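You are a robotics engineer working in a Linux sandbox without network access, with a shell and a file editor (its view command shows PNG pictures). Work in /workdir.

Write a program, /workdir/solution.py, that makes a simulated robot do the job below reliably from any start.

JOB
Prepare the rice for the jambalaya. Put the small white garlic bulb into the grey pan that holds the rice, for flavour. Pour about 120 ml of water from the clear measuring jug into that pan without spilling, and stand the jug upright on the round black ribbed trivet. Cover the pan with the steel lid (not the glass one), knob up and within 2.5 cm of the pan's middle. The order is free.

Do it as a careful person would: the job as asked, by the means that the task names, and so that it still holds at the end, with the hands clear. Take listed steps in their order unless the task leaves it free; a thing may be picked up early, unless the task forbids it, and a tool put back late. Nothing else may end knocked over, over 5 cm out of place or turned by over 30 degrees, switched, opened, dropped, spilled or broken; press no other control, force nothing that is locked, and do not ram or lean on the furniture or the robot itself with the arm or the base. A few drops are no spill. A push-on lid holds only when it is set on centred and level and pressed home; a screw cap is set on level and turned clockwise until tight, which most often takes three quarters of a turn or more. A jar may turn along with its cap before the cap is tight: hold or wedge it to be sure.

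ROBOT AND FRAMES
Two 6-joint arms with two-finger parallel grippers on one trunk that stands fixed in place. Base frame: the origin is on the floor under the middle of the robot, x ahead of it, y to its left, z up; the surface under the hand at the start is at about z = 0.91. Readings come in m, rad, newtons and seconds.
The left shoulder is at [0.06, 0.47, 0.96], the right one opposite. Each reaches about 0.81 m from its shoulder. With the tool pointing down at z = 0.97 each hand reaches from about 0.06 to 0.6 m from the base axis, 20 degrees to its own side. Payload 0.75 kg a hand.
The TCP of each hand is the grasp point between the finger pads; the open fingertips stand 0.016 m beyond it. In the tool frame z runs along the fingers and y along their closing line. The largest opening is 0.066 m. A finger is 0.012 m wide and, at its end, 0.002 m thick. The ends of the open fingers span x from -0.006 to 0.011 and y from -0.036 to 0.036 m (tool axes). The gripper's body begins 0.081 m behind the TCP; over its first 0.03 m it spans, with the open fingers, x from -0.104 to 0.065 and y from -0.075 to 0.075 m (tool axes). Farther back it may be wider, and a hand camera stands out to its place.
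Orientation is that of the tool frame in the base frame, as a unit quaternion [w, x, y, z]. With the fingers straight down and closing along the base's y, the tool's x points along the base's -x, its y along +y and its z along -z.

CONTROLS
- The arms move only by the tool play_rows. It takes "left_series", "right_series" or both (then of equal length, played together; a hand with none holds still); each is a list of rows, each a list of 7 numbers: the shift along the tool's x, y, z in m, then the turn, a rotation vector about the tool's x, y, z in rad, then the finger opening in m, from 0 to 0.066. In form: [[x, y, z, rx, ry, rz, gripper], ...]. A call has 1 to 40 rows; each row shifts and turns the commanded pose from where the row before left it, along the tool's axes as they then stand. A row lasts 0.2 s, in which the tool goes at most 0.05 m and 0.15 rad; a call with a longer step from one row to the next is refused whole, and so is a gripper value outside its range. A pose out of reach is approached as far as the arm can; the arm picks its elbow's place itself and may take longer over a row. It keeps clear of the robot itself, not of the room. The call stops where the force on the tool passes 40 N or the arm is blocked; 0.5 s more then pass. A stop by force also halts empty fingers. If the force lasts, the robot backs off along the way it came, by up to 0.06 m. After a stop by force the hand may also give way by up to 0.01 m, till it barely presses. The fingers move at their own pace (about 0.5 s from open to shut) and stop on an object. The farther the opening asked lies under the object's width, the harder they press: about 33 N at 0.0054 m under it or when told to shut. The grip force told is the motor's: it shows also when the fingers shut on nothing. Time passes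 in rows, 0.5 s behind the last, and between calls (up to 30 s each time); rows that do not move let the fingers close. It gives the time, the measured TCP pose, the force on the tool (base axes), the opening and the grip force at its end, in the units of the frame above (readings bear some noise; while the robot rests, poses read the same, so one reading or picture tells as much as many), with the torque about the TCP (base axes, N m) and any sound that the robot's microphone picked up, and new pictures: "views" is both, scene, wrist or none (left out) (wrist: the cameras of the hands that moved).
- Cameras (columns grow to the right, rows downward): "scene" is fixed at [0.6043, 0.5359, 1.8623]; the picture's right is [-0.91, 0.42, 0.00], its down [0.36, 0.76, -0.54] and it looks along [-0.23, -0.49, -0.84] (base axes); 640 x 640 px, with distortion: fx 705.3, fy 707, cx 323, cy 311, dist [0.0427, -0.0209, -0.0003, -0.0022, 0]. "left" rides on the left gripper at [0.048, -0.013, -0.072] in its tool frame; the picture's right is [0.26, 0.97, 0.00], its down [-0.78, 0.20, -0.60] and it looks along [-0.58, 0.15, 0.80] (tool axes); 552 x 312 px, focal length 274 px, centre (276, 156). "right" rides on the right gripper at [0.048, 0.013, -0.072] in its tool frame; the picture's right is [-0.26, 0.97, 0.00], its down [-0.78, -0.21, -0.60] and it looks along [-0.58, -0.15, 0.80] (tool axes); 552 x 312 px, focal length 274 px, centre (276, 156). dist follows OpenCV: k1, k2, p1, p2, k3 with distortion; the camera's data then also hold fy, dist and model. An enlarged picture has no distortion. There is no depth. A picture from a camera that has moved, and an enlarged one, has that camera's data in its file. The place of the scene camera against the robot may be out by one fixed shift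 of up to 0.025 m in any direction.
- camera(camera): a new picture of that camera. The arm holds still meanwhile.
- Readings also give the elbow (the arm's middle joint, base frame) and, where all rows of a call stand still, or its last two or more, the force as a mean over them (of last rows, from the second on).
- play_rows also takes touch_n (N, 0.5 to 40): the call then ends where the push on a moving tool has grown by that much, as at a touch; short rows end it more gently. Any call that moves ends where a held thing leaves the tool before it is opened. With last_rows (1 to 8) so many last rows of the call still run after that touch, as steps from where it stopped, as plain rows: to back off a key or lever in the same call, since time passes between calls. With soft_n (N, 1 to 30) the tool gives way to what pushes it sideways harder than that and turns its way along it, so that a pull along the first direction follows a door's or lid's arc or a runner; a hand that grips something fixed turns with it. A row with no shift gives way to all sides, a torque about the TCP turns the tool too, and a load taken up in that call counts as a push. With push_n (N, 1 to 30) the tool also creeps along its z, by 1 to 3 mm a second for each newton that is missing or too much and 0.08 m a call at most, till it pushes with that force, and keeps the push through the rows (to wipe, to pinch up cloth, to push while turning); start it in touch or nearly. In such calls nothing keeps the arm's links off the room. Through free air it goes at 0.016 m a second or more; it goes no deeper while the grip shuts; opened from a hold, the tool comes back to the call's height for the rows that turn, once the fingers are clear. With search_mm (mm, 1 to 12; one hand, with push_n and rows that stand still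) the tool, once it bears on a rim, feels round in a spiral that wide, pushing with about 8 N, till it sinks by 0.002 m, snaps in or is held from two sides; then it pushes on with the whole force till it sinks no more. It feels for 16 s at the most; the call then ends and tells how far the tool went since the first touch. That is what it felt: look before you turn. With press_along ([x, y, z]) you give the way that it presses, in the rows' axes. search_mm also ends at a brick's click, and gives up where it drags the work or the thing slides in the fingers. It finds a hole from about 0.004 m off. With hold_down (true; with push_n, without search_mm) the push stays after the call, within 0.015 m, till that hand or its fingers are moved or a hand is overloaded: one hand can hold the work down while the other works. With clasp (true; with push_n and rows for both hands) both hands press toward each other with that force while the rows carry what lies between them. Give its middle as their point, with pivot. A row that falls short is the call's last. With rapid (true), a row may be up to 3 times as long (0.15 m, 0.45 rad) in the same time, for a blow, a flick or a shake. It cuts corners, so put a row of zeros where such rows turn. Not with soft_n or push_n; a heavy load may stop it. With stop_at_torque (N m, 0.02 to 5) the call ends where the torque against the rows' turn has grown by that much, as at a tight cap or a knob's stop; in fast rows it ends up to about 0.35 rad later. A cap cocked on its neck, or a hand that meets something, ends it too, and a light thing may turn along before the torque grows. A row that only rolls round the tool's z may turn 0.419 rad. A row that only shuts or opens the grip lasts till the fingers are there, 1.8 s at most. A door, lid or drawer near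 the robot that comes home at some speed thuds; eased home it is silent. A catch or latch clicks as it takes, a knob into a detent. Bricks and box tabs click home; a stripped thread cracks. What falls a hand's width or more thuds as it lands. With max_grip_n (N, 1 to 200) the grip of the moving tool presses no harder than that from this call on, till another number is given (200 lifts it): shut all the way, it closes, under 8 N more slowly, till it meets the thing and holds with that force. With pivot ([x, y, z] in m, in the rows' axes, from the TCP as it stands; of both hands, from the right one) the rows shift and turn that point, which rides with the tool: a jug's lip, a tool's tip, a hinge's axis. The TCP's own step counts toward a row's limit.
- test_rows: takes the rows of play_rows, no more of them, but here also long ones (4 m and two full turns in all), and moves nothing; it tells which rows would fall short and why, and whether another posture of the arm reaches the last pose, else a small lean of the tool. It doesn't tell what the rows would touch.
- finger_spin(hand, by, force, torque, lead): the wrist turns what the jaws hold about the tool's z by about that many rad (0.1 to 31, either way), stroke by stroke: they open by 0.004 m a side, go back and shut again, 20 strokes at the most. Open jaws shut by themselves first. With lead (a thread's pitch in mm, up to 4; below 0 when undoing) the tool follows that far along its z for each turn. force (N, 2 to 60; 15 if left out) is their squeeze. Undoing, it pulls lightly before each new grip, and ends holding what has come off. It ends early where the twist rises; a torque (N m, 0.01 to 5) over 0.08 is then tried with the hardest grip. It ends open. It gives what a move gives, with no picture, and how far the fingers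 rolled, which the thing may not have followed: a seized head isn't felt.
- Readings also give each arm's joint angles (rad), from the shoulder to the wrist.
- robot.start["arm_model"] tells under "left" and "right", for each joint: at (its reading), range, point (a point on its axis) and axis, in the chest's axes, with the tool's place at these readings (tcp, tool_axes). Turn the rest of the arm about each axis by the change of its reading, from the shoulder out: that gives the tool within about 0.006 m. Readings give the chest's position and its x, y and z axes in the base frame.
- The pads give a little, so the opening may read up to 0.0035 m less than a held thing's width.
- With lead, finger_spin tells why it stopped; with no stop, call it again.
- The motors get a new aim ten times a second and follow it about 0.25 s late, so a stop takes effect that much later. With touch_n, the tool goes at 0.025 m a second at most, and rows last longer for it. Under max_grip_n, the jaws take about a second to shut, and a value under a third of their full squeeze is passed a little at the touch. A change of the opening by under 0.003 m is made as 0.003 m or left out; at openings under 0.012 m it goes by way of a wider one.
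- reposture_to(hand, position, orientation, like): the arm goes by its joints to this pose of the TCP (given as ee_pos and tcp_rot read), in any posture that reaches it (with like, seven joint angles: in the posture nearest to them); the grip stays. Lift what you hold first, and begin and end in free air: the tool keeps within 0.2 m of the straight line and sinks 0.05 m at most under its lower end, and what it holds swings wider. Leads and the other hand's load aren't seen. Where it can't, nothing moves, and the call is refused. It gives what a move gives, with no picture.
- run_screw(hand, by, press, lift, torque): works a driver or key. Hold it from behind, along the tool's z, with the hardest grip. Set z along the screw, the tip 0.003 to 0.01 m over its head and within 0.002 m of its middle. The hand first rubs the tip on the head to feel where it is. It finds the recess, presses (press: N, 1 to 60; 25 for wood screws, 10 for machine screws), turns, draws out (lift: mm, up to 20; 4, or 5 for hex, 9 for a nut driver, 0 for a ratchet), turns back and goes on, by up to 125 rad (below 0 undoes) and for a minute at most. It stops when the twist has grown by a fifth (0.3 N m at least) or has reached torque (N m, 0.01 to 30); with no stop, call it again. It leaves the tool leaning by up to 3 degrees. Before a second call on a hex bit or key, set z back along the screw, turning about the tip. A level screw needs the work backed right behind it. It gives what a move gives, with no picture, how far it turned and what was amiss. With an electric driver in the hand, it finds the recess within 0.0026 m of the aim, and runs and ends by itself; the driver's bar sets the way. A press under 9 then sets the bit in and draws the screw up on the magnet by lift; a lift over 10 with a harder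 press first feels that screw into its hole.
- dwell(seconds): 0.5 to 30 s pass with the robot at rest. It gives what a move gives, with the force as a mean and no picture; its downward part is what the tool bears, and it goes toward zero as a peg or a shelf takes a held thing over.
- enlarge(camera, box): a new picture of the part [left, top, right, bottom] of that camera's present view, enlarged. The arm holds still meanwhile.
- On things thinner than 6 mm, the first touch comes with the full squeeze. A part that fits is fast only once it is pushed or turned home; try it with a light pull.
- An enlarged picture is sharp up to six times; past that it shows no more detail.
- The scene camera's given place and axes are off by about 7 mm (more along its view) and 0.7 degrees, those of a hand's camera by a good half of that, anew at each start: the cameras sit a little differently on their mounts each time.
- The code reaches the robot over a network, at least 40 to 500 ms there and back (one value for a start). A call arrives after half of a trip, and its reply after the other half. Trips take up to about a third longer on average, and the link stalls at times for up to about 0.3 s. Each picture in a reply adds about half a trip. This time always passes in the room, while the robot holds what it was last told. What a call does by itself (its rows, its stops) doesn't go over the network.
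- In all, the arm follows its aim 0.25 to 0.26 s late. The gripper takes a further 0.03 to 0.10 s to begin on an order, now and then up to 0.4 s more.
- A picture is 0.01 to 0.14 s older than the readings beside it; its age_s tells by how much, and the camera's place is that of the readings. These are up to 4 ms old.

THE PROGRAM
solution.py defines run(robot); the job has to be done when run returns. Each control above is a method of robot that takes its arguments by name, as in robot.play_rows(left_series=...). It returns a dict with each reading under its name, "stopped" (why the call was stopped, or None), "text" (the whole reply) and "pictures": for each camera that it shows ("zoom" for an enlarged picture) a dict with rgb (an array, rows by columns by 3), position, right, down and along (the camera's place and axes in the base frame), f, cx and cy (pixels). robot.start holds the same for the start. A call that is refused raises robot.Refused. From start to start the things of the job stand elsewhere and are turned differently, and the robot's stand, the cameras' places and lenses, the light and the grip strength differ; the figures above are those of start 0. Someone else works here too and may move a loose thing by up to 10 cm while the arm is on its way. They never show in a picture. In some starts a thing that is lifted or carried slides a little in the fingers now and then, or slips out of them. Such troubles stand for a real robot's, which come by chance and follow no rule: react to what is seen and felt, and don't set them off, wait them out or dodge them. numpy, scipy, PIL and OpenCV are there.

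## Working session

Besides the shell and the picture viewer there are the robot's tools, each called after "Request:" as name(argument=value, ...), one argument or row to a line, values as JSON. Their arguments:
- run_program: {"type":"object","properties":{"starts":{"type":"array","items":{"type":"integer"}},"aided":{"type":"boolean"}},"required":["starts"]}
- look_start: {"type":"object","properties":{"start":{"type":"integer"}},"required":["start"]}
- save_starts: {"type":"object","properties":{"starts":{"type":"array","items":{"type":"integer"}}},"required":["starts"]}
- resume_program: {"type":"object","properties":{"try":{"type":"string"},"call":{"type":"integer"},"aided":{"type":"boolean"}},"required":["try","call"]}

Start 0 reads:
time_s: 0.0
left_ee_pos: [0.3002, 0.4701, 1.1579]
left_tcp_rot: [-0.003, -0.001, 1.0, 0.001]
left_force: [-0.5, 0.9, -0.7]
left_ft_torque: [-0.01, -0.05, 0.0]
left_gripper_width: 0.0659
left_grip_force: 0.0
left_joint angles: [0.002, -0.337, 0.0, 1.587, -0.003, 1.901, 0.002]
left_elbow: [0.0169, 0.47, 1.2628]
right_ee_pos: [0.3005, -0.4701, 1.1584]
right_tcp_rot: [-0.003, 0.002, 1.0, 0.001]
right_force: [-0.2, 0.2, -0.7]
right_ft_torque: [0.03, 0.01, 0.01]
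right_gripper_width: 0.0659
right_grip_force: 0.1
right_joint angles: [-0.003, -0.335, 0.0, 1.583, 0.002, 1.901, 0.002]
right_elbow: [0.0172, -0.4702, 1.2631]
chest position: [0.0001, 0.0, 0.9601]
chest axes: [[1.0, 0.0, 0.0], [0.0, 1.0, 0.0], [0.0, 0.0, 1.0]]
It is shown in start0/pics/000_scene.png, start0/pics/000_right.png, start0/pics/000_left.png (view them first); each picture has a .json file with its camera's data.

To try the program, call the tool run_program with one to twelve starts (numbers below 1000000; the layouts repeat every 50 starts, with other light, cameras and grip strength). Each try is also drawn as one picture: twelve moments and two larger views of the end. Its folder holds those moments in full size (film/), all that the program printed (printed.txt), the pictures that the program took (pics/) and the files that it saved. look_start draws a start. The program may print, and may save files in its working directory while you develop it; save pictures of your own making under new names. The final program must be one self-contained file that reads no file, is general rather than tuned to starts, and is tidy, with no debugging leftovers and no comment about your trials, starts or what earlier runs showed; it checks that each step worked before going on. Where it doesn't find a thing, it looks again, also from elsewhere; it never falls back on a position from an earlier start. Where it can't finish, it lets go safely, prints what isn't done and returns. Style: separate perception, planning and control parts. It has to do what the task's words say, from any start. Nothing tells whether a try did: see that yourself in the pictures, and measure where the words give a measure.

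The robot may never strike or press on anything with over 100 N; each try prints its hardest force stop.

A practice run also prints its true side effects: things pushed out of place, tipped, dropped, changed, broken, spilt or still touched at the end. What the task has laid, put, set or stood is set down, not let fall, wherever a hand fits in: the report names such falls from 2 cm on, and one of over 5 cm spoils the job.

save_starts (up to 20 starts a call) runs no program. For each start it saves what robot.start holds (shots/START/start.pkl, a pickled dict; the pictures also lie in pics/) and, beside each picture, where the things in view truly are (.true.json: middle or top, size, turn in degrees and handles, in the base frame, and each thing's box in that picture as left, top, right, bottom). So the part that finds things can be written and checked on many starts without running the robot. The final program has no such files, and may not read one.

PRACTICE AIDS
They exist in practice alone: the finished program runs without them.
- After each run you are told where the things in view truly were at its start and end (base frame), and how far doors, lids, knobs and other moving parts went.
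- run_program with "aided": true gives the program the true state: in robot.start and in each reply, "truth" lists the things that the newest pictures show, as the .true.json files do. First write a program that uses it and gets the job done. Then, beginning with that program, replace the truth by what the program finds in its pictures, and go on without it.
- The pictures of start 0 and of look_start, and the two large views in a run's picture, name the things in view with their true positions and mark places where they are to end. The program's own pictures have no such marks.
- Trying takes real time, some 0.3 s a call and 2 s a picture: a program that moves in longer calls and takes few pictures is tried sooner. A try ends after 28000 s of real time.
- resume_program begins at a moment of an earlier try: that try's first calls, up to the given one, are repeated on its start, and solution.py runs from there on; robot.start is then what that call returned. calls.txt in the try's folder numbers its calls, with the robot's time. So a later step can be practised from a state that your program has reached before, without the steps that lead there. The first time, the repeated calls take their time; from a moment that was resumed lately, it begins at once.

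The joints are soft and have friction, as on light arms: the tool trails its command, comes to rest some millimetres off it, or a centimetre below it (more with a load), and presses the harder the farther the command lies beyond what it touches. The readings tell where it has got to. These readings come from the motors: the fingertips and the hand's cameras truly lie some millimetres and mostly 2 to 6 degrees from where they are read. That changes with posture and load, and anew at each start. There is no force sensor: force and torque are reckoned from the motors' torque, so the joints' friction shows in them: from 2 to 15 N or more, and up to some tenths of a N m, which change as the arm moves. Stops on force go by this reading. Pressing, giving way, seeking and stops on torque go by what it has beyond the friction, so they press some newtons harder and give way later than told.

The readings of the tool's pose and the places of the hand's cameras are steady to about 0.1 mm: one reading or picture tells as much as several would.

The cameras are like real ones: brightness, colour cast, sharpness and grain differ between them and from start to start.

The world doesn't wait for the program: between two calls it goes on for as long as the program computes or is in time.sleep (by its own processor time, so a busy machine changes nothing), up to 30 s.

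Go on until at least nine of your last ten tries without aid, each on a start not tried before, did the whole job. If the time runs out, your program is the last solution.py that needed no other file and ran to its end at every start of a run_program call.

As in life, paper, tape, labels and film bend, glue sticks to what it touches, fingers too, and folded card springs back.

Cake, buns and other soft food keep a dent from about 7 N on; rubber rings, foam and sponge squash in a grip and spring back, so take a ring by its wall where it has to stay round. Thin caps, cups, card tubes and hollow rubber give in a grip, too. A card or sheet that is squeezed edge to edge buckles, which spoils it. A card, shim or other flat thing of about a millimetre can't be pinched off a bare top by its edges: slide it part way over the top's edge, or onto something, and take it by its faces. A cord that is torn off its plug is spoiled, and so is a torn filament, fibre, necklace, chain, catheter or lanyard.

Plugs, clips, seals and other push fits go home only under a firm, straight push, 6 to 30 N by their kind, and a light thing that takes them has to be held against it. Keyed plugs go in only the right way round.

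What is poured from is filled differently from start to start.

```bash
cd /workdir; ls -laR . | head -50; cat start0/pics/*.json; nproc; free -g; python3 -c "import sys, numpy, scipy, cv2, PIL; print(sys.version, numpy.__version__, scipy.__version__, cv2.__version__, PIL.__version__)"; pip list 2>/dev/null
```

```text
.:
total 16
drwxr-xr-x  4 agent agent 4096 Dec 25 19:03 .
drwxr-xr-x 22 root  root  4096 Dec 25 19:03 ..
drwxr-xr-x  2 agent agent 4096 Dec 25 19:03 pics
drwxr-xr-x  3 agent agent 4096 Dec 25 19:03 start0

./pics:
total 8
drwxr-xr-x 2 agent agent 4096 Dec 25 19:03 .
drwxr-xr-x 4 agent agent 4096 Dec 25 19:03 ..

./start0:
total 12
drwxr-xr-x 3 agent agent 4096 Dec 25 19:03 .
drwxr-xr-x 4 agent agent 4096 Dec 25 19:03 ..
drwxr-xr-x 2 agent agent 4096 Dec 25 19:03 pics

./start0/pics:
total 1056
drwxr-xr-x 2 agent agent   4096 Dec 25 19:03 .
drwxr-xr-x 3 agent agent   4096 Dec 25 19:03 ..
-rw-r--r-- 1 agent agent    197 Jan  1  1970 000_left.json
-rw-r--r-- 1 agent agent 226514 Jan  1  1970 000_left.png
-rw-r--r-- 1 agent agent    199 Jan  1  1970 000_right.json
-rw-r--r-- 1 agent agent 236990 Jan  1  1970 000_right.png
-rw-r--r-- 1 agent agent    277 Jan  1  1970 000_scene.json
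-rw-r--r-- 1 agent agent 592562 Jan  1  1970 000_scene.png
{"position": [0.2521, 0.4581, 1.2306], "right": [-0.2592, 0.9659, 0.0054], "down": [0.7808, 0.2062, 0.5897], "along": [0.5684, 0.157, -0.8076], "f": 274.2, "cx": 276.0, "cy": 156.0, "age_s": 0.128}{"position": [0.2525, -0.4571, 1.2313], "right": [0.2583, 0.966, 0.0004], "down": [0.7803, -0.2089, 0.5895], "along": [0.5696, -0.1519, -0.8078], "f": 274.2, "cx": 276.0, "cy": 156.0, "age_s": 0.107}{"position": [0.6043, 0.5359, 1.8623], "right": [-0.9061, 0.423, 0.0], "down": [0.3552, 0.7608, -0.5432], "along": [-0.2298, -0.4922, -0.8396], "f": 705.3, "cx": 323.0, "cy": 311.0, "fy": 707.0, "dist": [0.0427, -0.0209, -0.0003, -0.0022, 0], "model": "radial", "age_s": 0.126}2
               total        used        free      shared  buff/cache   available
Mem:               3           0           3           0           0           3
Swap:              0           0           0
3.13.15 (main, Aug  5 2026, 12:25:43) [GCC 15.3.0] 2.3.5 1.16.1 4.12.0 12.3.0
```

View /workdir/start0/pics/000_scene.png

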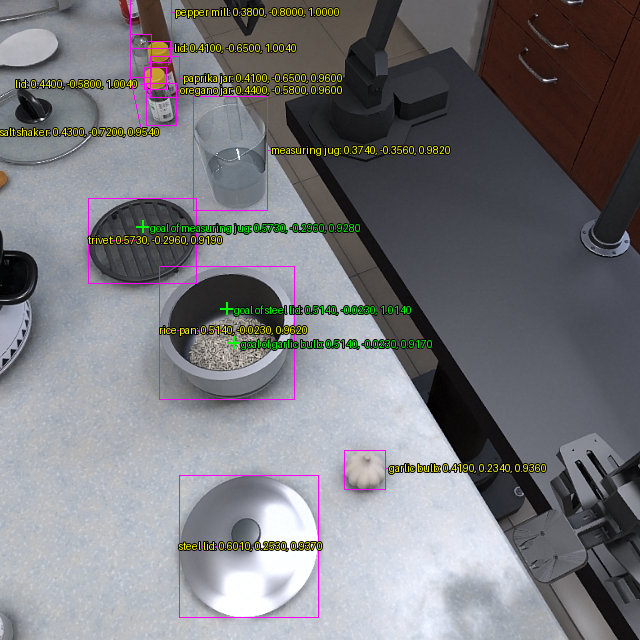

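View /workdir/start0/pics/000_right.png

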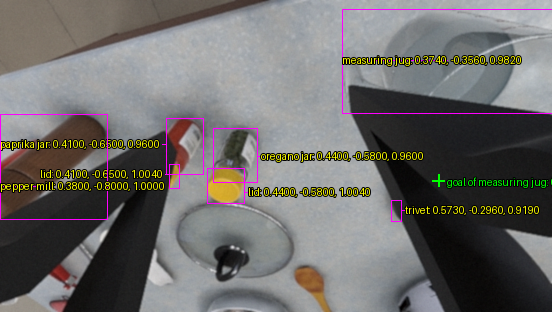

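View /workdir/start0/pics/000_left.png

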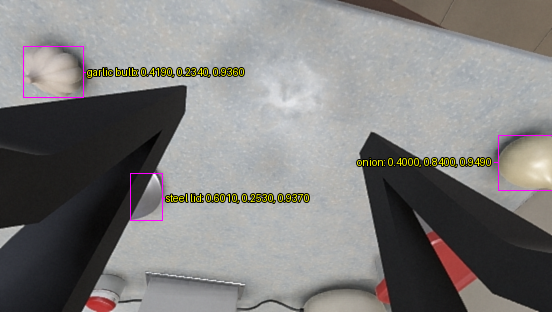

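Request:
save_starts(
  starts=[0,1,2,3,4,5,6,7,8,9,10,11,12,13,14,15,16,17,18,19],
)

```text
shots/0: start.pkl, pics/000_scene.true.json, pics/000_right.true.json, pics/000_left.true.json
shots/1: start.pkl, pics/000_scene.true.json, pics/000_right.true.json, pics/000_left.true.json
shots/2: start.pkl, pics/000_scene.true.json, pics/000_right.true.json, pics/000_left.true.json
shots/3: start.pkl, pics/000_scene.true.json, pics/000_right.true.json, pics/000_left.true.json
shots/4: start.pkl, pics/000_scene.true.json, pics/000_right.true.json, pics/000_left.true.json
shots/5: start.pkl, pics/000_scene.true.json, pics/000_right.true.json, pics/000_left.true.json
shots/6: start.pkl, pics/000_scene.true.json, pics/000_right.true.json, pics/000_left.true.json
shots/7: start.pkl, pics/000_scene.true.json, pics/000_right.true.json, pics/000_left.true.json
shots/8: start.pkl, pics/000_scene.true.json, pics/000_right.true.json, pics/000_left.true.json
shots/9: start.pkl, pics/000_scene.true.json, pics/000_right.true.json, pics/000_left.true.json
shots/10: start.pkl, pics/000_scene.true.json, pics/000_right.true.json, pics/000_left.true.json
shots/11: start.pkl, pics/000_scene.true.json, pics/000_right.true.json, pics/000_left.true.json
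shots/12: start.pkl, pics/000_scene.true.json, pics/000_right.true.json, pics/000_left.true.json
shots/13: start.pkl, pics/000_scene.true.json, pics/000_right.true.json, pics/000_left.true.json
shots/14: start.pkl, pics/000_scene.true.json, pics/000_right.true.json, pics/000_left.true.json
shots/15: start.pkl, pics/000_scene.true.json, pics/000_right.true.json, pics/000_left.true.json
shots/16: start.pkl, pics/000_scene.true.json, pics/000_right.true.json, pics/000_left.true.json
shots/17: start.pkl, pics/000_scene.true.json, pics/000_right.true.json, pics/000_left.true.json
shots/18: start.pkl, pics/000_scene.true.json, pics/000_right.true.json, pics/000_left.true.json
shots/19: start.pkl, pics/000_scene.true.json, pics/000_right.true.json, pics/000_left.true.json
```

```bash
cd /workdir; ls shots/0 shots/0/pics; cat shots/0/pics/000_scene.true.json; echo; python3 -c "
import pickle, numpy as np
d=pickle.load(open('shots/0/start.pkl','rb'))
for k,v in d.items():
    if k=='pictures':
        for c,p in v.items(): print(c,{a:(b.shape if a=='rgb' else b) for a,b in p.items()})
    else: print(k,repr(v))
"
python3 -c "
import cv2, numpy as np
for s in range(0,20,6):
    ims=[cv2.imread(f'shots/{i}/pics/000_scene.png') for i in range(s,min(s+6,20))]
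    while len(ims)<6: ims.append(np.zeros_like(ims[0]))
    cv2.imwrite(f'pics/m{s}.png',np.vstack([np.hstack(ims[:3]),np.hstack(ims[3:])]))
"
```

```text
shots/0:
pics
start.pkl

shots/0/pics:
000_left.json
000_left.png
000_left.true.json
000_right.json
000_right.png
000_right.true.json
000_scene.json
000_scene.png
000_scene.true.json
{"time_s": 0.0, "things": [{"name": "garlic bulb", "centre": [0.419, 0.234, 0.936], "size": [0.056, 0.056, 0.051], "yaw": 19.0, "tilt": 0, "foot_top_z": [0.91, 0.961], "box": [344, 450, 385, 489]}, {"name": "rice pan", "centre": [0.514, -0.023, 0.962], "size": [0.193, 0.193, 0.104], "yaw": 19.0, "tilt": 0, "foot_top_z": [0.91, 1.014], "box": [159, 266, 294, 399]}, {"name": "measuring jug", "centre": [0.374, -0.356, 0.982], "size": [0.173, 0.12, 0.145], "yaw": -111.0, "tilt": 0, "foot_top_z": [0.91, 1.055], "handles": [[0.345, -0.431, 0.99]], "box": [193, 96, 267, 210]}, {"name": "trivet", "top": [0.573, -0.296, 0.928], "size": [0.122, 0.122], "yaw": -92.0}, {"name": "steel lid", "centre": [0.601, 0.253, 0.937], "size": [0.182, 0.177, 0.054], "yaw": -112.0, "tilt": 0, "foot_top_z": [0.91, 0.964], "handles": [[0.601, 0.253, 0.957]], "box": [179, 475, 318, 617]}, {"name": "rice pan rim", "top": [0.514, -0.023, 1.014], "size": [0.02, 0.02], "yaw": 19.0}, {"name": "lid", "centre": [0.44, -0.58, 1.004], "size": [0.039, 0.039, 0.018], "yaw": 90.0, "tilt": 0, "foot_top_z": [0.995, 1.013], "box": [144, 67, 166, 89]}, {"name": "lid", "centre": [0.41, -0.65, 1.004], "size": [0.039, 0.039, 0.018], "yaw": 90.0, "tilt": 0, "foot_top_z": [0.995, 1.013], "box": [147, 41, 170, 62]}, {"name": "oregano jar", "centre": [0.44, -0.58, 0.96], "size": [0.043, 0.043, 0.1], "yaw": 90.0, "tilt": 0, "foot_top_z": [0.91, 1.01], "box": [146, 83, 176, 125]}, {"name": "paprika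 jar", "centre": [0.41, -0.65, 0.96], "size": [0.043, 0.043, 0.1], "yaw": 90.0, "tilt": 0, "foot_top_z": [0.91, 1.01], "box": [150, 56, 179, 97]}, {"name": "salt shaker", "centre": [0.43, -0.72, 0.954], "size": [0.042, 0.042, 0.088], "yaw": 90.0, "tilt": 0, "foot_top_z": [0.91, 0.998], "box": [130, 34, 151, 77]}, {"name": "pepper mill", "centre": [0.38, -0.8, 1.0], "size": [0.056, 0.056, 0.18], "yaw": 90.0, "tilt": 0, "foot_top_z": [0.91, 1.09], "box": [130, -21, 171, 48]}, {"name": "trivet", "centre": [0.573, -0.296, 0.919], "size": [0.18, 0.18, 0.018], "yaw": -92.0, "tilt": 0, "foot_top_z": [0.91, 0.928], "box": [88, 198, 196, 283]}, {"name": "onion", "centre": [0.4, 0.84, 0.949], "size": [0.074, 0.074, 0.078], "yaw": 90.0, "tilt": 0, "foot_top_z": [0.91, 0.988]}]}
stopped None
text 'time_s: 0.0\nleft_ee_pos: [0.3002, 0.4701, 1.1579]\nleft_tcp_rot: [-0.003, -0.001, 1.0, 0.001]\nleft_force: [-0.5, 0.9, -0.7]\nleft_ft_torque: [-0.01, -0.05, 0.0]\nleft_gripper_width: 0.0659\nleft_grip_force: 0.0\nleft_joint angles: [0.002, -0.337, 0.0, 1.587, -0.003, 1.901, 0.002]\nleft_elbow: [0.0169, 0.47, 1.2628]\nright_ee_pos: [0.3005, -0.4701, 1.1584]\nright_tcp_rot: [-0.003, 0.002, 1.0, 0.001]\nright_force: [-0.2, 0.2, -0.7]\nright_ft_torque: [0.03, 0.01, 0.01]\nright_gripper_width: 0.0659\nright_grip_force: 0.1\nright_joint angles: [-0.003, -0.335, 0.0, 1.583, 0.002, 1.901, 0.002]\nright_elbow: [0.0172, -0.4702, 1.2631]\nchest position: [0.0001, 0.0, 0.9601]\nchest axes: [[1.0, 0.0, 0.0], [0.0, 1.0, 0.0], [0.0, 0.0, 1.0]]'
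time_s 0.0
left_ee_pos [0.3002, 0.4701, 1.1579]
left_tcp_rot [-0.003, -0.001, 1.0, 0.001]
left_force [-0.5, 0.9, -0.7]
left_ft_torque [-0.01, -0.05, 0.0]
left_gripper_width 0.0659
left_grip_force 0.0
left_joint angles [0.002, -0.337, 0.0, 1.587, -0.003, 1.901, 0.002]
left_elbow [0.0169, 0.47, 1.2628]
right_ee_pos [0.3005, -0.4701, 1.1584]
right_tcp_rot [-0.003, 0.002, 1.0, 0.001]
right_force [-0.2, 0.2, -0.7]
right_ft_torque [0.03, 0.01, 0.01]
right_gripper_width 0.0659
right_grip_force 0.1
right_joint angles [-0.003, -0.335, 0.0, 1.583, 0.002, 1.901, 0.002]
right_elbow [0.0172, -0.4702, 1.2631]
chest position [0.0001, 0.0, 0.9601]
chest axes [[1.0, 0.0, 0.0], [0.0, 1.0, 0.0], [0.0, 0.0, 1.0]]
scene {'position': array([0.6043, 0.5359, 1.8623]), 'right': array([-0.9061,  0.423 ,  0.    ]), 'down': array([ 0.3552,  0.7608, -0.5432]), 'along': array([-0.2298, -0.4922, -0.8396]), 'f': 705.3, 'cx': 323.0, 'cy': 311.0, 'fy': 707.0, 'dist': array([ 0.0427, -0.0209, -0.0003, -0.0022,  0.    ]), 'model': 'radial', 'age_s': 0.126, 'rgb': (640, 640, 3)}
right {'position': array([ 0.2525, -0.4571,  1.2313]), 'right': array([2.583e-01, 9.660e-01, 4.000e-04]), 'down': array([ 0.7803, -0.2089,  0.5895]), 'along': array([ 0.5696, -0.1519, -0.8078]), 'f': 274.2, 'cx': 276.0, 'cy': 156.0, 'age_s': 0.107, 'rgb': (312, 552, 3)}
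left {'position': array([0.2521, 0.4581, 1.2306]), 'right': array([-0.2592,  0.9659,  0.0054]), 'down': array([0.7808, 0.2062, 0.5897]), 'along': array([ 0.5684,  0.157 , -0.8076]), 'f': 274.2, 'cx': 276.0, 'cy': 156.0, 'age_s': 0.128, 'rgb': (312, 552, 3)}
arm_model {'left': {'at': [0.00175, -0.3365, 0.0, 1.58581, -0.00262, 1.90066, 0.00175], 'range': [[-3.05433, 3.05433], [-1.81514, 1.22173], [0.0, 0.0], [0.03491, 3.10669], [-3.05433, 3.05433], [-1.8326, 2.19911], [-3.05433, 3.05433]], 'point': [[0.06, 0.47, -0.0481], [0.06, 0.47, 0.0], [0.06, 0.47, 0.0], [0.0172, 0.4701, 0.3028], [0.2069, 0.4697, 0.366], [0.3018, 0.4696, 0.3976], [0.3009, 0.4699, 0.2929]], 'axis': [[0.0, 0.0, -1.0], [0.0017, 1.0, 0.0], [0.0, 0.0, 0.0], [0.0017, 1.0, 0.0], [-0.9488, 0.0016, -0.3158], [0.0009, 1.0, 0.0025], [0.0085, -0.0025, 1.0]], 'slides': [False, False, False, False, False, False, False], 'tcp': [0.3002, 0.4701, 0.1979], 'tool_axes': [[-1.0, -0.0016, 0.0077], [-0.0016, 1.0, 0.0025], [-0.0078, 0.0025, -1.0]]}, 'right': {'at': [-0.00279, -0.33563, 0.0, 1.58354, 0.00244, 1.90119, 0.0014], 'range': [[-3.05433, 3.05433], [-1.81514, 1.22173], [0.0, 0.0], [0.03491, 3.10669], [-3.05433, 3.05433], [-1.8326, 2.19911], [-3.05433, 3.05433]], 'point': [[0.06, -0.47, -0.048], [0.06, -0.47, 0.0], [0.06, -0.47, 0.0], [0.0174, -0.4699, 0.3029], [0.2071, -0.4704, 0.3663], [0.3019, -0.4707, 0.398], [0.3011, -0.4704, 0.2933]], 'axis': [[0.0, 0.0, 1.0], [0.0027, 1.0, 0.0], [0.0, 0.0, 0.0], [0.0027, 1.0, 0.0], [0.9483, -0.0026, 0.3172], [0.0019, 1.0, 0.0024], [-0.0076, 0.0024, -1.0]], 'slides': [False, False, False, False, False, False, False], 'tcp': [0.3005, -0.4702, 0.1983], 'tool_axes': [[-1.0, 0.0041, 0.0069], [0.0041, 1.0, 0.0024], [-0.0068, 0.0024, -1.0]]}}
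```

View /workdir/pics/m0.png

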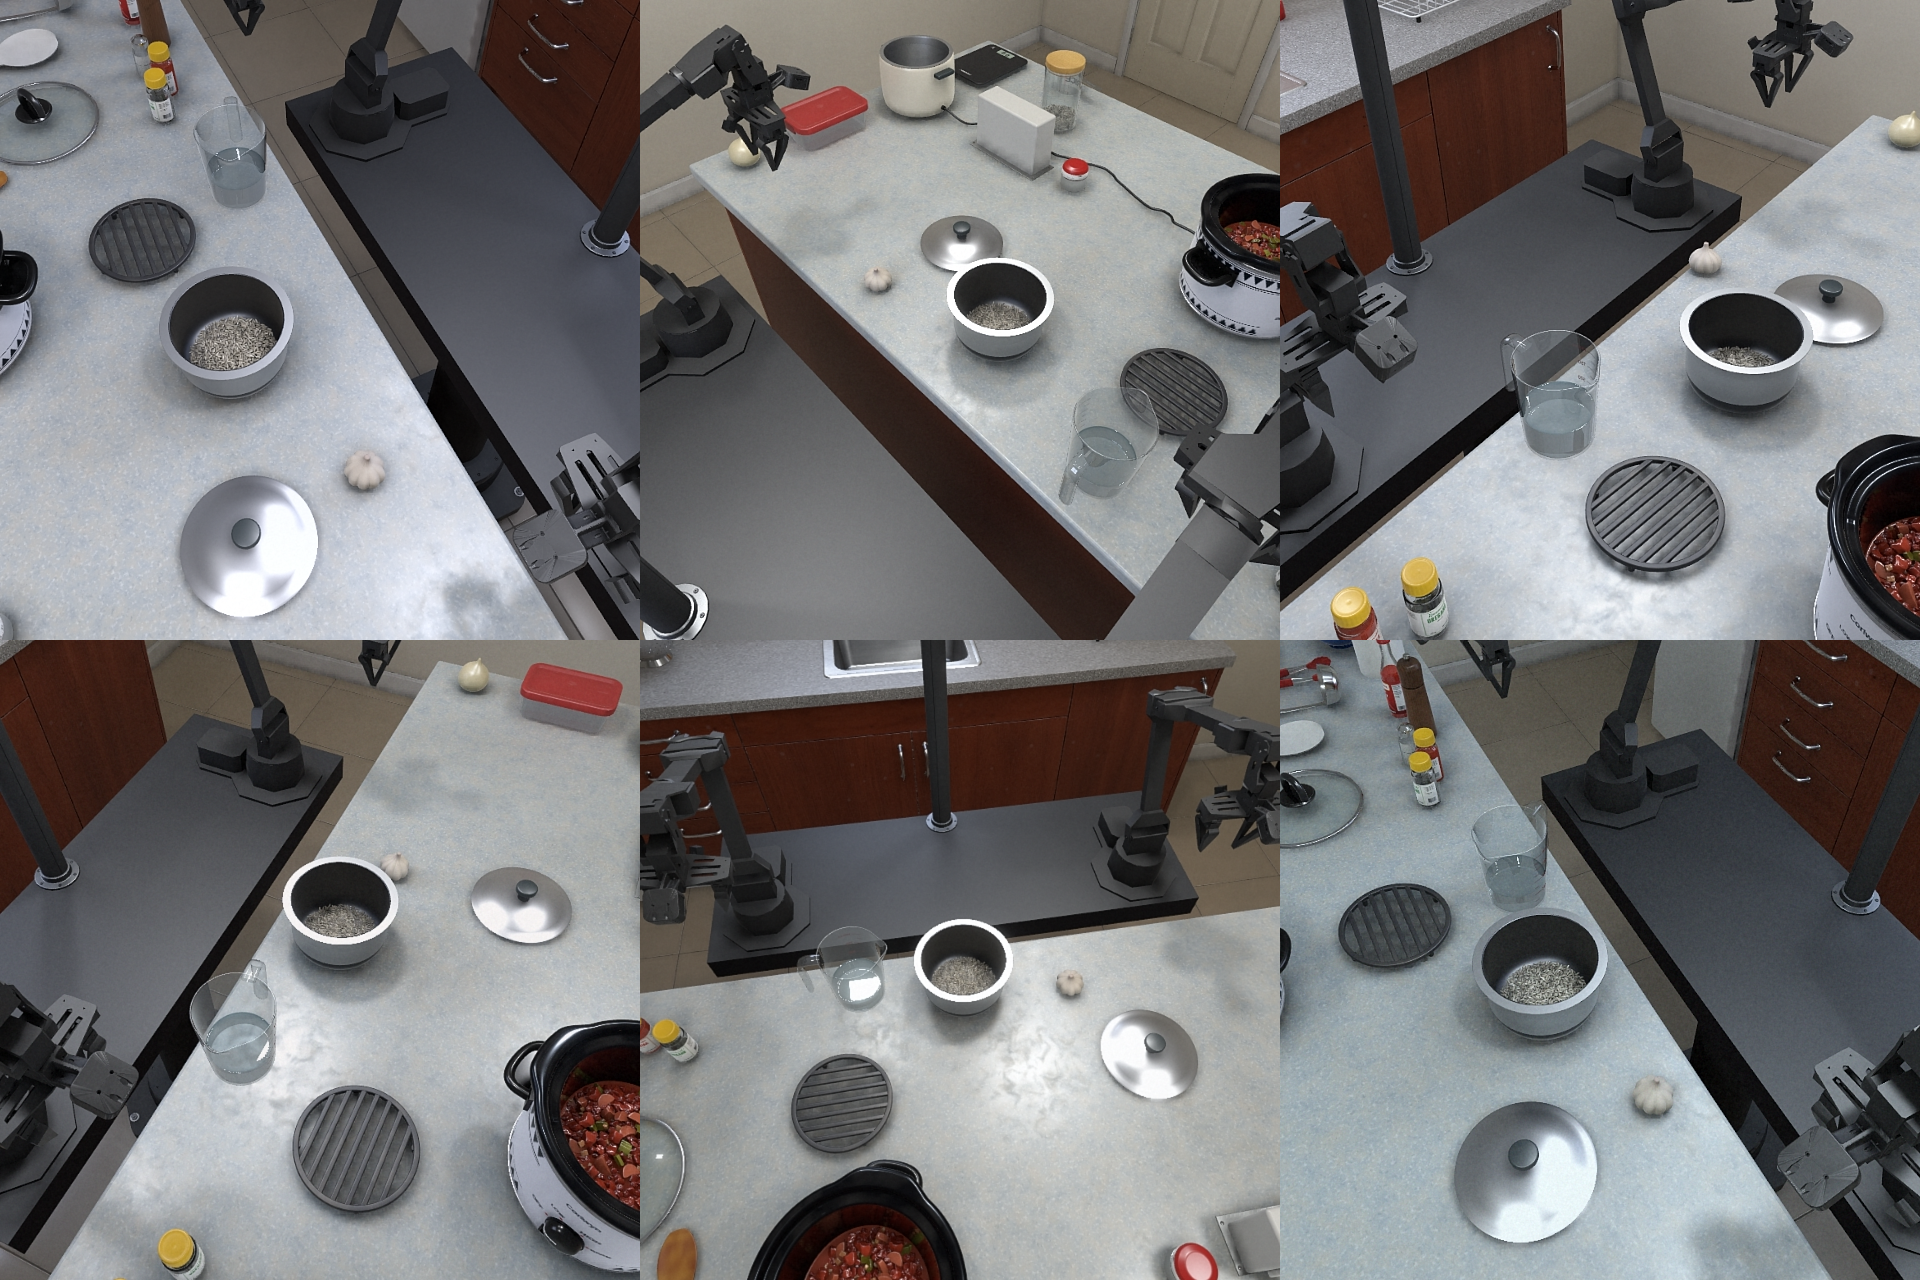

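View /workdir/pics/m6.png

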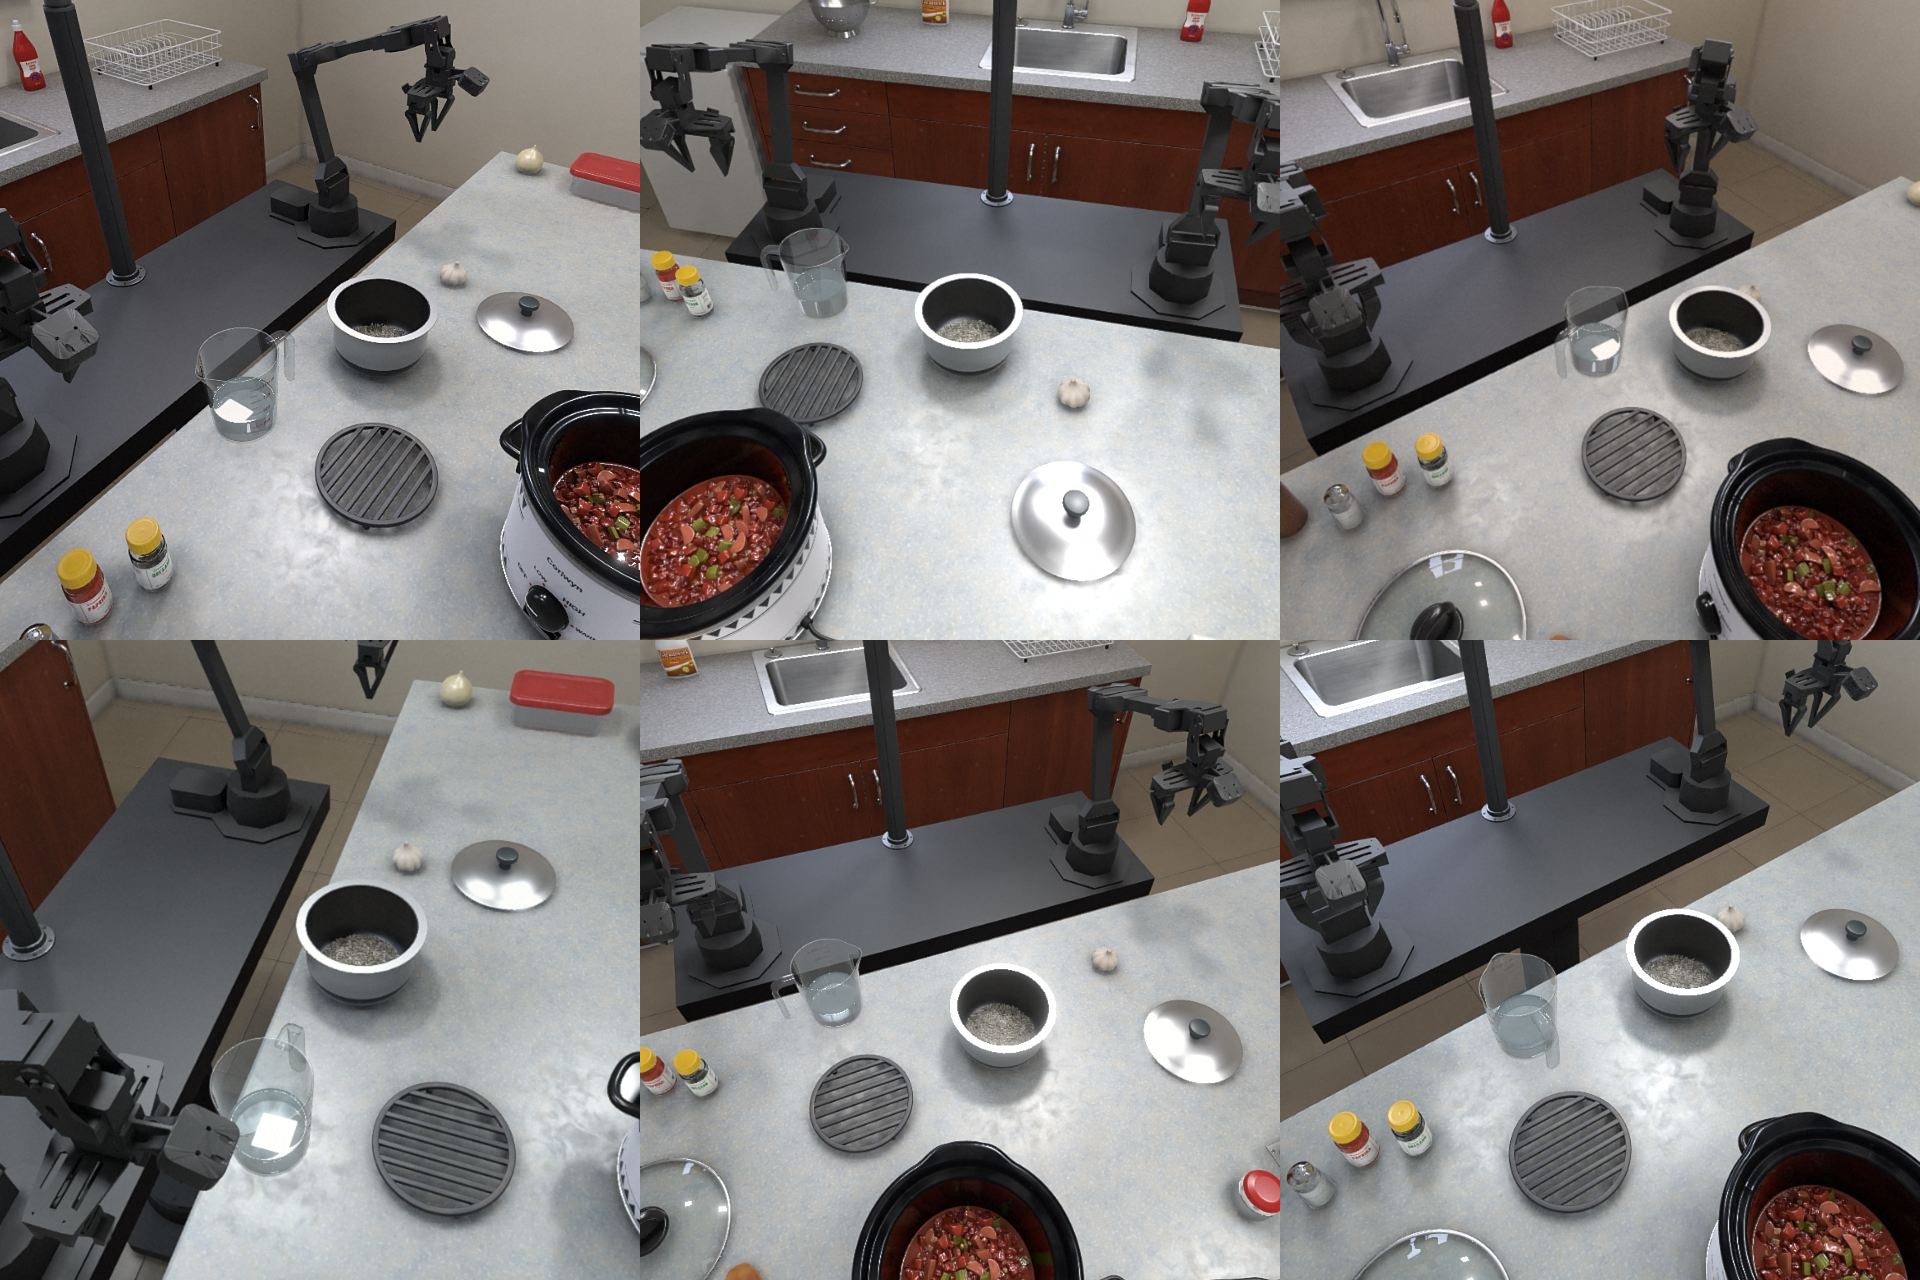

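Request:
save_starts(
  starts=[20,21,22,23,24,25,26,27,28,29,30,31,32,33,34,35,36,37,38,39],
)

```text
shots/20: start.pkl, pics/000_scene.true.json, pics/000_right.true.json, pics/000_left.true.json
shots/21: start.pkl, pics/000_scene.true.json, pics/000_right.true.json, pics/000_left.true.json
shots/22: start.pkl, pics/000_scene.true.json, pics/000_right.true.json, pics/000_left.true.json
shots/23: start.pkl, pics/000_scene.true.json, pics/000_right.true.json, pics/000_left.true.json
shots/24: start.pkl, pics/000_scene.true.json, pics/000_right.true.json, pics/000_left.true.json
shots/25: start.pkl, pics/000_scene.true.json, pics/000_right.true.json, pics/000_left.true.json
shots/26: start.pkl, pics/000_scene.true.json, pics/000_right.true.json, pics/000_left.true.json
shots/27: start.pkl, pics/000_scene.true.json, pics/000_right.true.json, pics/000_left.true.json
shots/28: start.pkl, pics/000_scene.true.json, pics/000_right.true.json, pics/000_left.true.json
shots/29: start.pkl, pics/000_scene.true.json, pics/000_right.true.json, pics/000_left.true.json
shots/30: start.pkl, pics/000_scene.true.json, pics/000_right.true.json, pics/000_left.true.json
shots/31: start.pkl, pics/000_scene.true.json, pics/000_right.true.json, pics/000_left.true.json
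shots/32: start.pkl, pics/000_scene.true.json, pics/000_right.true.json, pics/000_left.true.json
shots/33: start.pkl, pics/000_scene.true.json, pics/000_right.true.json, pics/000_left.true.json
shots/34: start.pkl, pics/000_scene.true.json, pics/000_right.true.json, pics/000_left.true.json
shots/35: start.pkl, pics/000_scene.true.json, pics/000_right.true.json, pics/000_left.true.json
shots/36: start.pkl, pics/000_scene.true.json, pics/000_right.true.json, pics/000_left.true.json
shots/37: start.pkl, pics/000_scene.true.json, pics/000_right.true.json, pics/000_left.true.json
shots/38: start.pkl, pics/000_scene.true.json, pics/000_right.true.json, pics/000_left.true.json
shots/39: start.pkl, pics/000_scene.true.json, pics/000_right.true.json, pics/000_left.true.json
```

Request:
save_starts(
  starts=[40,41,42,43,44,45,46,47,48,49,50,51,52,53,54,55,56,57,58,59],
)

```text
shots/40: start.pkl, pics/000_scene.true.json, pics/000_right.true.json, pics/000_left.true.json
shots/41: start.pkl, pics/000_scene.true.json, pics/000_right.true.json, pics/000_left.true.json
shots/42: start.pkl, pics/000_scene.true.json, pics/000_right.true.json, pics/000_left.true.json
shots/43: start.pkl, pics/000_scene.true.json, pics/000_right.true.json, pics/000_left.true.json
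shots/44: start.pkl, pics/000_scene.true.json, pics/000_right.true.json, pics/000_left.true.json
shots/45: start.pkl, pics/000_scene.true.json, pics/000_right.true.json, pics/000_left.true.json
shots/46: start.pkl, pics/000_scene.true.json, pics/000_right.true.json, pics/000_left.true.json
shots/47: start.pkl, pics/000_scene.true.json, pics/000_right.true.json, pics/000_left.true.json
shots/48: start.pkl, pics/000_scene.true.json, pics/000_right.true.json, pics/000_left.true.json
shots/49: start.pkl, pics/000_scene.true.json, pics/000_right.true.json, pics/000_left.true.json
shots/50: start.pkl, pics/000_scene.true.json, pics/000_right.true.json, pics/000_left.true.json
shots/51: start.pkl, pics/000_scene.true.json, pics/000_right.true.json, pics/000_left.true.json
shots/52: start.pkl, pics/000_scene.true.json, pics/000_right.true.json, pics/000_left.true.json
shots/53: start.pkl, pics/000_scene.true.json, pics/000_right.true.json, pics/000_left.true.json
shots/54: start.pkl, pics/000_scene.true.json, pics/000_right.true.json, pics/000_left.true.json
shots/55: start.pkl, pics/000_scene.true.json, pics/000_right.true.json, pics/000_left.true.json
shots/56: start.pkl, pics/000_scene.true.json, pics/000_right.true.json, pics/000_left.true.json
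shots/57: start.pkl, pics/000_scene.true.json, pics/000_right.true.json, pics/000_left.true.json
shots/58: start.pkl, pics/000_scene.true.json, pics/000_right.true.json, pics/000_left.true.json
shots/59: start.pkl, pics/000_scene.true.json, pics/000_right.true.json, pics/000_left.true.json
```

```bash
cd /workdir; cat > tab.py <<'E'
import json,pickle,numpy as np
names=set()
for s in range(60):
    T={}
    for c in ['scene','left','right']:
        for t in json.load(open(f'shots/{s}/pics/000_{c}.true.json'))['things']:
            if 'centre' in t: T.setdefault(t['name'],t)
            names.add(t['name'])
    d=pickle.load(open(f'shots/{s}/start.pkl','rb'))
    j=T['measuring jug'];h=np.array(j['handles'][0])-j['centre']
    f=lambda n: '%.3f,%6.3f'%tuple(T[n]['centre'][:2]) if n in T else 'None'
    p=d['pictures']['scene']
    print(s,'G',f('garlic bulb'),'P',f('rice pan'),'L',f('steel lid'),'T',f('trivet'),'J',f('measuring jug'),'yaw %4d'%j['yaw'],'%.3f'%np.hypot(*h[:2]),'z',j['foot_top_z'][0],'cam',p['position'].round(2),round(p['f']))
    if s in(0,1,2,30): print([(n,T[n]['size']) for n in ['garlic bulb','rice pan','steel lid','trivet','measuring jug']])
print(names)
E
python3 tab.py
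```

```text
0 G 0.419, 0.234 P 0.514,-0.023 L 0.601, 0.253 T 0.573,-0.296 J 0.374,-0.356 yaw -111 0.080 z 0.91 cam [0.6  0.54 1.86] 705
[('garlic bulb', [0.056, 0.056, 0.051]), ('rice pan', [0.193, 0.193, 0.104]), ('steel lid', [0.182, 0.177, 0.054]), ('trivet', [0.18, 0.18, 0.018]), ('measuring jug', [0.173, 0.12, 0.145])]
1 G 0.379, 0.274 P 0.468, 0.018 L 0.588, 0.247 T 0.590,-0.290 J 0.368,-0.292 yaw -178 0.080 z 0.91 cam [-0.05 -0.46  1.77] 580
[('garlic bulb', [0.056, 0.056, 0.051]), ('rice pan', [0.193, 0.193, 0.104]), ('steel lid', [0.182, 0.177, 0.054]), ('trivet', [0.18, 0.18, 0.018]), ('measuring jug', [0.173, 0.12, 0.145])]
2 G 0.309, 0.247 P 0.509, 0.040 L 0.535, 0.273 T 0.557,-0.247 J 0.350,-0.212 yaw  177 0.080 z 0.91 cam [ 0.95 -0.85  1.83] 872
[('garlic bulb', [0.056, 0.056, 0.051]), ('rice pan', [0.193, 0.193, 0.104]), ('steel lid', [0.182, 0.177, 0.054]), ('trivet', [0.18, 0.18, 0.018]), ('measuring jug', [0.173, 0.12, 0.145])]
3 G 0.441, 0.224 P 0.407, 0.037 L 0.685, 0.241 T 0.580,-0.305 J 0.361,-0.228 yaw   98 0.081 z 0.91 cam [ 0.68 -0.6   1.81] 642
4 G 0.417, 0.184 P 0.380,-0.034 L 0.587, 0.293 T 0.590,-0.290 J 0.358,-0.262 yaw  -90 0.080 z 0.91 cam [ 0.94 -0.14  1.87] 531
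5 G 0.364, 0.221 P 0.429,-0.001 L 0.557, 0.232 T 0.590,-0.240 J 0.368,-0.237 yaw -143 0.080 z 0.91 cam [0.64 0.58 1.78] 678
6 G 0.462, 0.332 P 0.450, 0.050 L 0.638, 0.285 T None J 0.363,-0.204 yaw   77 0.081 z 0.91 cam [ 0.82 -0.68  1.65] 599
7 G 0.492, 0.266 P 0.418, 0.061 L 0.715, 0.285 T None J 0.366,-0.268 yaw  -82 0.081 z 0.91 cam [1.17 0.22 1.74] 589
8 G 0.419, 0.307 P 0.495, 0.131 L 0.664, 0.364 T None J 0.376,-0.086 yaw  -77 0.081 z 0.91 cam [ 0.99 -0.47  1.76] 545
9 G 0.411, 0.299 P 0.389, 0.036 L 0.579, 0.314 T 0.565,-0.230 J 0.350,-0.262 yaw   85 0.080 z 0.91 cam [ 0.56 -0.65  1.75] 697
10 G 0.433, 0.286 P 0.522, 0.008 L 0.659, 0.352 T 0.569,-0.275 J 0.353,-0.291 yaw  -85 0.080 z 0.91 cam [ 1.02 -0.26  1.84] 546
11 G 0.479, 0.160 P 0.536,-0.024 L 0.649, 0.313 T None J 0.484,-0.302 yaw   -1 0.080 z 0.91 cam [ 1.01 -0.51  1.77] 586
12 G 0.399, 0.069 P 0.554,-0.031 L 0.715, 0.279 T None J 0.412,-0.249 yaw -129 0.080 z 0.91 cam [ 0.95 -0.34  1.88] 668
13 G 0.371, 0.207 P 0.510,-0.043 L 0.541, 0.196 T 0.640,-0.290 J 0.422,-0.357 yaw -112 0.080 z 0.91 cam [0.93 0.15 1.89] 522
14 G 0.429, 0.340 P 0.408, 0.058 L 0.618, 0.417 T 0.568,-0.269 J 0.363,-0.198 yaw -115 0.081 z 0.91 cam [ 1.03 -0.29  1.82] 535
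15 G 0.532, 0.237 P 0.424, 0.011 L 0.738, 0.159 T None J 0.441,-0.242 yaw  107 0.080 z 0.91 cam [ 0.59 -0.75  1.7 ] 678
16 G 0.436, 0.181 P 0.501,-0.020 L 0.688, 0.349 T 0.599,-0.248 J 0.413,-0.267 yaw   99 0.081 z 0.91 cam [ 0.45 -0.7   1.75] 756
17 G 0.393, 0.259 P 0.546,-0.027 L 0.661, 0.259 T None J 0.409,-0.277 yaw  -92 0.080 z 0.91 cam [ 0.8  -0.71  1.62] 583
18 G 0.381, 0.316 P 0.520, 0.062 L 0.653, 0.298 T None J 0.434,-0.248 yaw   89 0.080 z 0.91 cam [0.54 0.52 1.88] 638
19 G 0.389, 0.200 P 0.461,-0.006 L 0.714, 0.278 T None J 0.424,-0.314 yaw  -70 0.080 z 0.91 cam [0.51 0.91 2.04] 872
20 G 0.400, 0.317 P 0.480,-0.013 L 0.585, 0.281 T 0.556,-0.319 J 0.359,-0.271 yaw  -90 0.080 z 0.91 cam [1.11 0.69 1.97] 764
21 G 0.387, 0.174 P 0.375, 0.006 L 0.463, 0.315 T 0.568,-0.230 J 0.357,-0.245 yaw  -76 0.080 z 0.91 cam [ 0.59 -0.48  1.87] 704
22 G 0.352, 0.228 P 0.515,-0.048 L 0.625, 0.281 T 0.590,-0.290 J 0.362,-0.297 yaw -177 0.080 z 0.91 cam [ 0.73 -0.9   1.95] 872
23 G 0.453, 0.307 P 0.421,-0.001 L 0.705, 0.221 T 0.590,-0.240 J 0.373,-0.253 yaw  -40 0.081 z 0.91 cam [ 0.58 -0.68  1.76] 716
24 G 0.390, 0.192 P 0.406,-0.029 L 0.566, 0.294 T 0.582,-0.319 J 0.340,-0.302 yaw -100 0.081 z 0.91 cam [ 0.84 -0.66  1.62] 610
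25 G 0.404, 0.242 P 0.449, 0.021 L 0.725, 0.305 T None J 0.433,-0.242 yaw  109 0.080 z 0.91 cam [ 1.19 -0.19  1.73] 561
26 G 0.365, 0.214 P 0.437,-0.101 L 0.704, 0.093 T 0.590,-0.340 J 0.370,-0.360 yaw -137 0.080 z 0.91 cam [ 0.88 -0.59  1.7 ] 612
27 G 0.473, 0.257 P 0.599, 0.013 L 0.660, 0.270 T None J 0.496,-0.243 yaw   71 0.080 z 0.91 cam [ 1.17 -0.04  1.78] 578
28 G 0.372, 0.314 P 0.437, 0.067 L 0.672, 0.246 T None J 0.390,-0.270 yaw -103 0.081 z 0.91 cam [ 1.   -0.4   1.74] 568
29 G 0.350, 0.091 P 0.502, 0.020 L 0.595, 0.297 T 0.590,-0.240 J 0.356,-0.190 yaw  163 0.080 z 0.91 cam [0.23 0.64 1.76] 655
30 G 0.433, 0.356 P 0.517, 0.081 L 0.595, 0.332 T 0.624,-0.281 J 0.410,-0.170 yaw  149 0.079 z 0.91 cam [ 0.57 -0.73  1.67] 639
[('garlic bulb', [0.056, 0.056, 0.051]), ('rice pan', [0.193, 0.193, 0.104]), ('steel lid', [0.182, 0.177, 0.054]), ('trivet', [0.18, 0.18, 0.018]), ('measuring jug', [0.173, 0.12, 0.145])]
31 G 0.398, 0.251 P 0.490,-0.055 L 0.695, 0.233 T 0.580,-0.291 J 0.403,-0.297 yaw  -82 0.081 z 0.91 cam [ 0.44 -0.65  1.8 ] 696
32 G 0.370, 0.238 P 0.402, 0.026 L 0.654, 0.348 T 0.579,-0.273 J 0.357,-0.167 yaw   -8 0.081 z 0.91 cam [ 0.24 -0.87  2.05] 872
33 G 0.432, 0.201 P 0.400,-0.028 L 0.606, 0.242 T 0.590,-0.240 J 0.392,-0.275 yaw  -70 0.080 z 0.91 cam [1.08 0.31 1.7 ] 556
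34 G 0.468, 0.205 P 0.542, 0.002 L 0.669, 0.279 T 0.557,-0.317 J 0.359,-0.277 yaw  -89 0.080 z 0.91 cam [0.19 0.62 1.76] 796
35 G 0.372, 0.145 P 0.396,-0.018 L 0.631, 0.070 T 0.590,-0.290 J 0.381,-0.245 yaw  -38 0.081 z 0.91 cam [1.11 0.06 1.74] 548
36 G 0.463, 0.176 P 0.461,-0.035 L 0.692, 0.218 T 0.590,-0.290 J 0.360,-0.277 yaw   47 0.080 z 0.91 cam [ 1.15 -0.38  1.7 ] 617
37 G 0.393, 0.311 P 0.393, 0.049 L 0.592, 0.393 T None J 0.368,-0.207 yaw  122 0.081 z 0.91 cam [ 0.5  -0.58  1.87] 732
38 G 0.312, 0.240 P 0.373, 0.023 L 0.643, 0.239 T 0.579,-0.230 J 0.368,-0.218 yaw -101 0.080 z 0.91 cam [ 0.77 -0.62  1.69] 583
39 G 0.320, 0.140 P 0.386,-0.015 L 0.693, 0.210 T 0.590,-0.290 J 0.359,-0.288 yaw  126 0.080 z 0.91 cam [0.37 0.26 2.01] 662
40 G 0.442, 0.125 P 0.454,-0.029 L 0.586, 0.267 T None J 0.386,-0.239 yaw  -87 0.080 z 0.91 cam [0.35 0.69 1.73] 708
41 G 0.310, 0.195 P 0.462, 0.023 L 0.692, 0.240 T None J 0.365,-0.279 yaw  -60 0.081 z 0.91 cam [0.94 0.22 1.86] 531
42 G 0.452, 0.275 P 0.386, 0.057 L 0.674, 0.296 T None J 0.381,-0.228 yaw  137 0.080 z 0.91 cam [ 0.52 -0.78  1.62] 780
43 G 0.324, 0.260 P 0.450, 0.079 L 0.589, 0.362 T 0.563,-0.266 J 0.344,-0.159 yaw   99 0.081 z 0.91 cam [ 0.61 -0.56  1.85] 643
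44 G 0.343, 0.249 P 0.552,-0.005 L 0.528, 0.315 T 0.590,-0.240 J 0.371,-0.275 yaw -130 0.081 z 0.91 cam [ 0.66 -0.66  1.67] 664
45 G 0.353, 0.262 P 0.464, 0.031 L 0.660, 0.300 T None J 0.338,-0.196 yaw  -84 0.080 z 0.91 cam [0.21 0.55 1.83] 743
46 G 0.335, 0.185 P 0.413,-0.020 L 0.691, 0.179 T 0.581,-0.296 J 0.381,-0.357 yaw  -68 0.080 z 0.91 cam [0.37 0.59 1.83] 637
47 G 0.358, 0.271 P 0.398,-0.046 L 0.639, 0.195 T 0.587,-0.366 J 0.356,-0.287 yaw  175 0.080 z 0.91 cam [1.01 0.27 1.85] 515
48 G 0.405, 0.313 P 0.546, 0.050 L 0.618, 0.382 T None J 0.375,-0.268 yaw   -3 0.080 z 0.91 cam [ 0.98 -0.52  1.7 ] 547
49 G 0.409, 0.204 P 0.531, 0.012 L 0.609, 0.315 T None J 0.405,-0.285 yaw  -61 0.081 z 0.91 cam [0.15 0.49 1.85] 712
50 G 0.419, 0.234 P 0.514,-0.023 L 0.601, 0.253 T 0.573,-0.296 J 0.374,-0.356 yaw -111 0.080 z 0.91 cam [0.49 0.63 1.8 ] 655
51 G 0.379, 0.274 P 0.468, 0.018 L 0.588, 0.247 T 0.590,-0.290 J 0.368,-0.292 yaw -178 0.080 z 0.91 cam [1.06 0.21 1.73] 521
52 G 0.309, 0.247 P 0.509, 0.040 L 0.535, 0.273 T 0.557,-0.247 J 0.350,-0.212 yaw  177 0.080 z 0.91 cam [ 0.76 -0.66  1.57] 622
53 G 0.441, 0.224 P 0.407, 0.037 L 0.685, 0.241 T 0.580,-0.305 J 0.361,-0.228 yaw   98 0.081 z 0.91 cam [1.05 0.09 1.87] 559
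54 G 0.417, 0.184 P 0.380,-0.034 L 0.587, 0.293 T 0.590,-0.290 J 0.358,-0.262 yaw  -90 0.080 z 0.91 cam [ 0.53 -0.61  1.8 ] 690
55 G 0.364, 0.221 P 0.429,-0.001 L 0.557, 0.232 T 0.590,-0.240 J 0.368,-0.237 yaw -143 0.080 z 0.91 cam [0.21 0.58 1.8 ] 750
56 G 0.462, 0.332 P 0.450, 0.050 L 0.638, 0.285 T None J 0.363,-0.204 yaw   77 0.081 z 0.91 cam [ 0.51 -0.69  1.75] 683
57 G 0.492, 0.266 P 0.418, 0.061 L 0.715, 0.285 T None J 0.366,-0.268 yaw  -82 0.081 z 0.91 cam [0.41 0.67 1.78] 666
58 G 0.419, 0.307 P 0.495, 0.131 L 0.664, 0.364 T None J 0.376,-0.086 yaw  -77 0.081 z 0.91 cam [0.53 0.79 1.62] 666
59 G 0.411, 0.299 P 0.389, 0.036 L 0.579, 0.314 T 0.565,-0.230 J 0.350,-0.262 yaw   85 0.080 z 0.91 cam [ 1.12 -0.    1.7 ] 538
{'rice pan rim', 'salt shaker', 'pepper mill', 'trivet', 'garlic bulb', 'steel lid', 'paprika jar', 'oregano jar', 'onion', 'hot sauce bottle', 'rice pan', 'lid', 'glass lid', 'measuring jug'}
```

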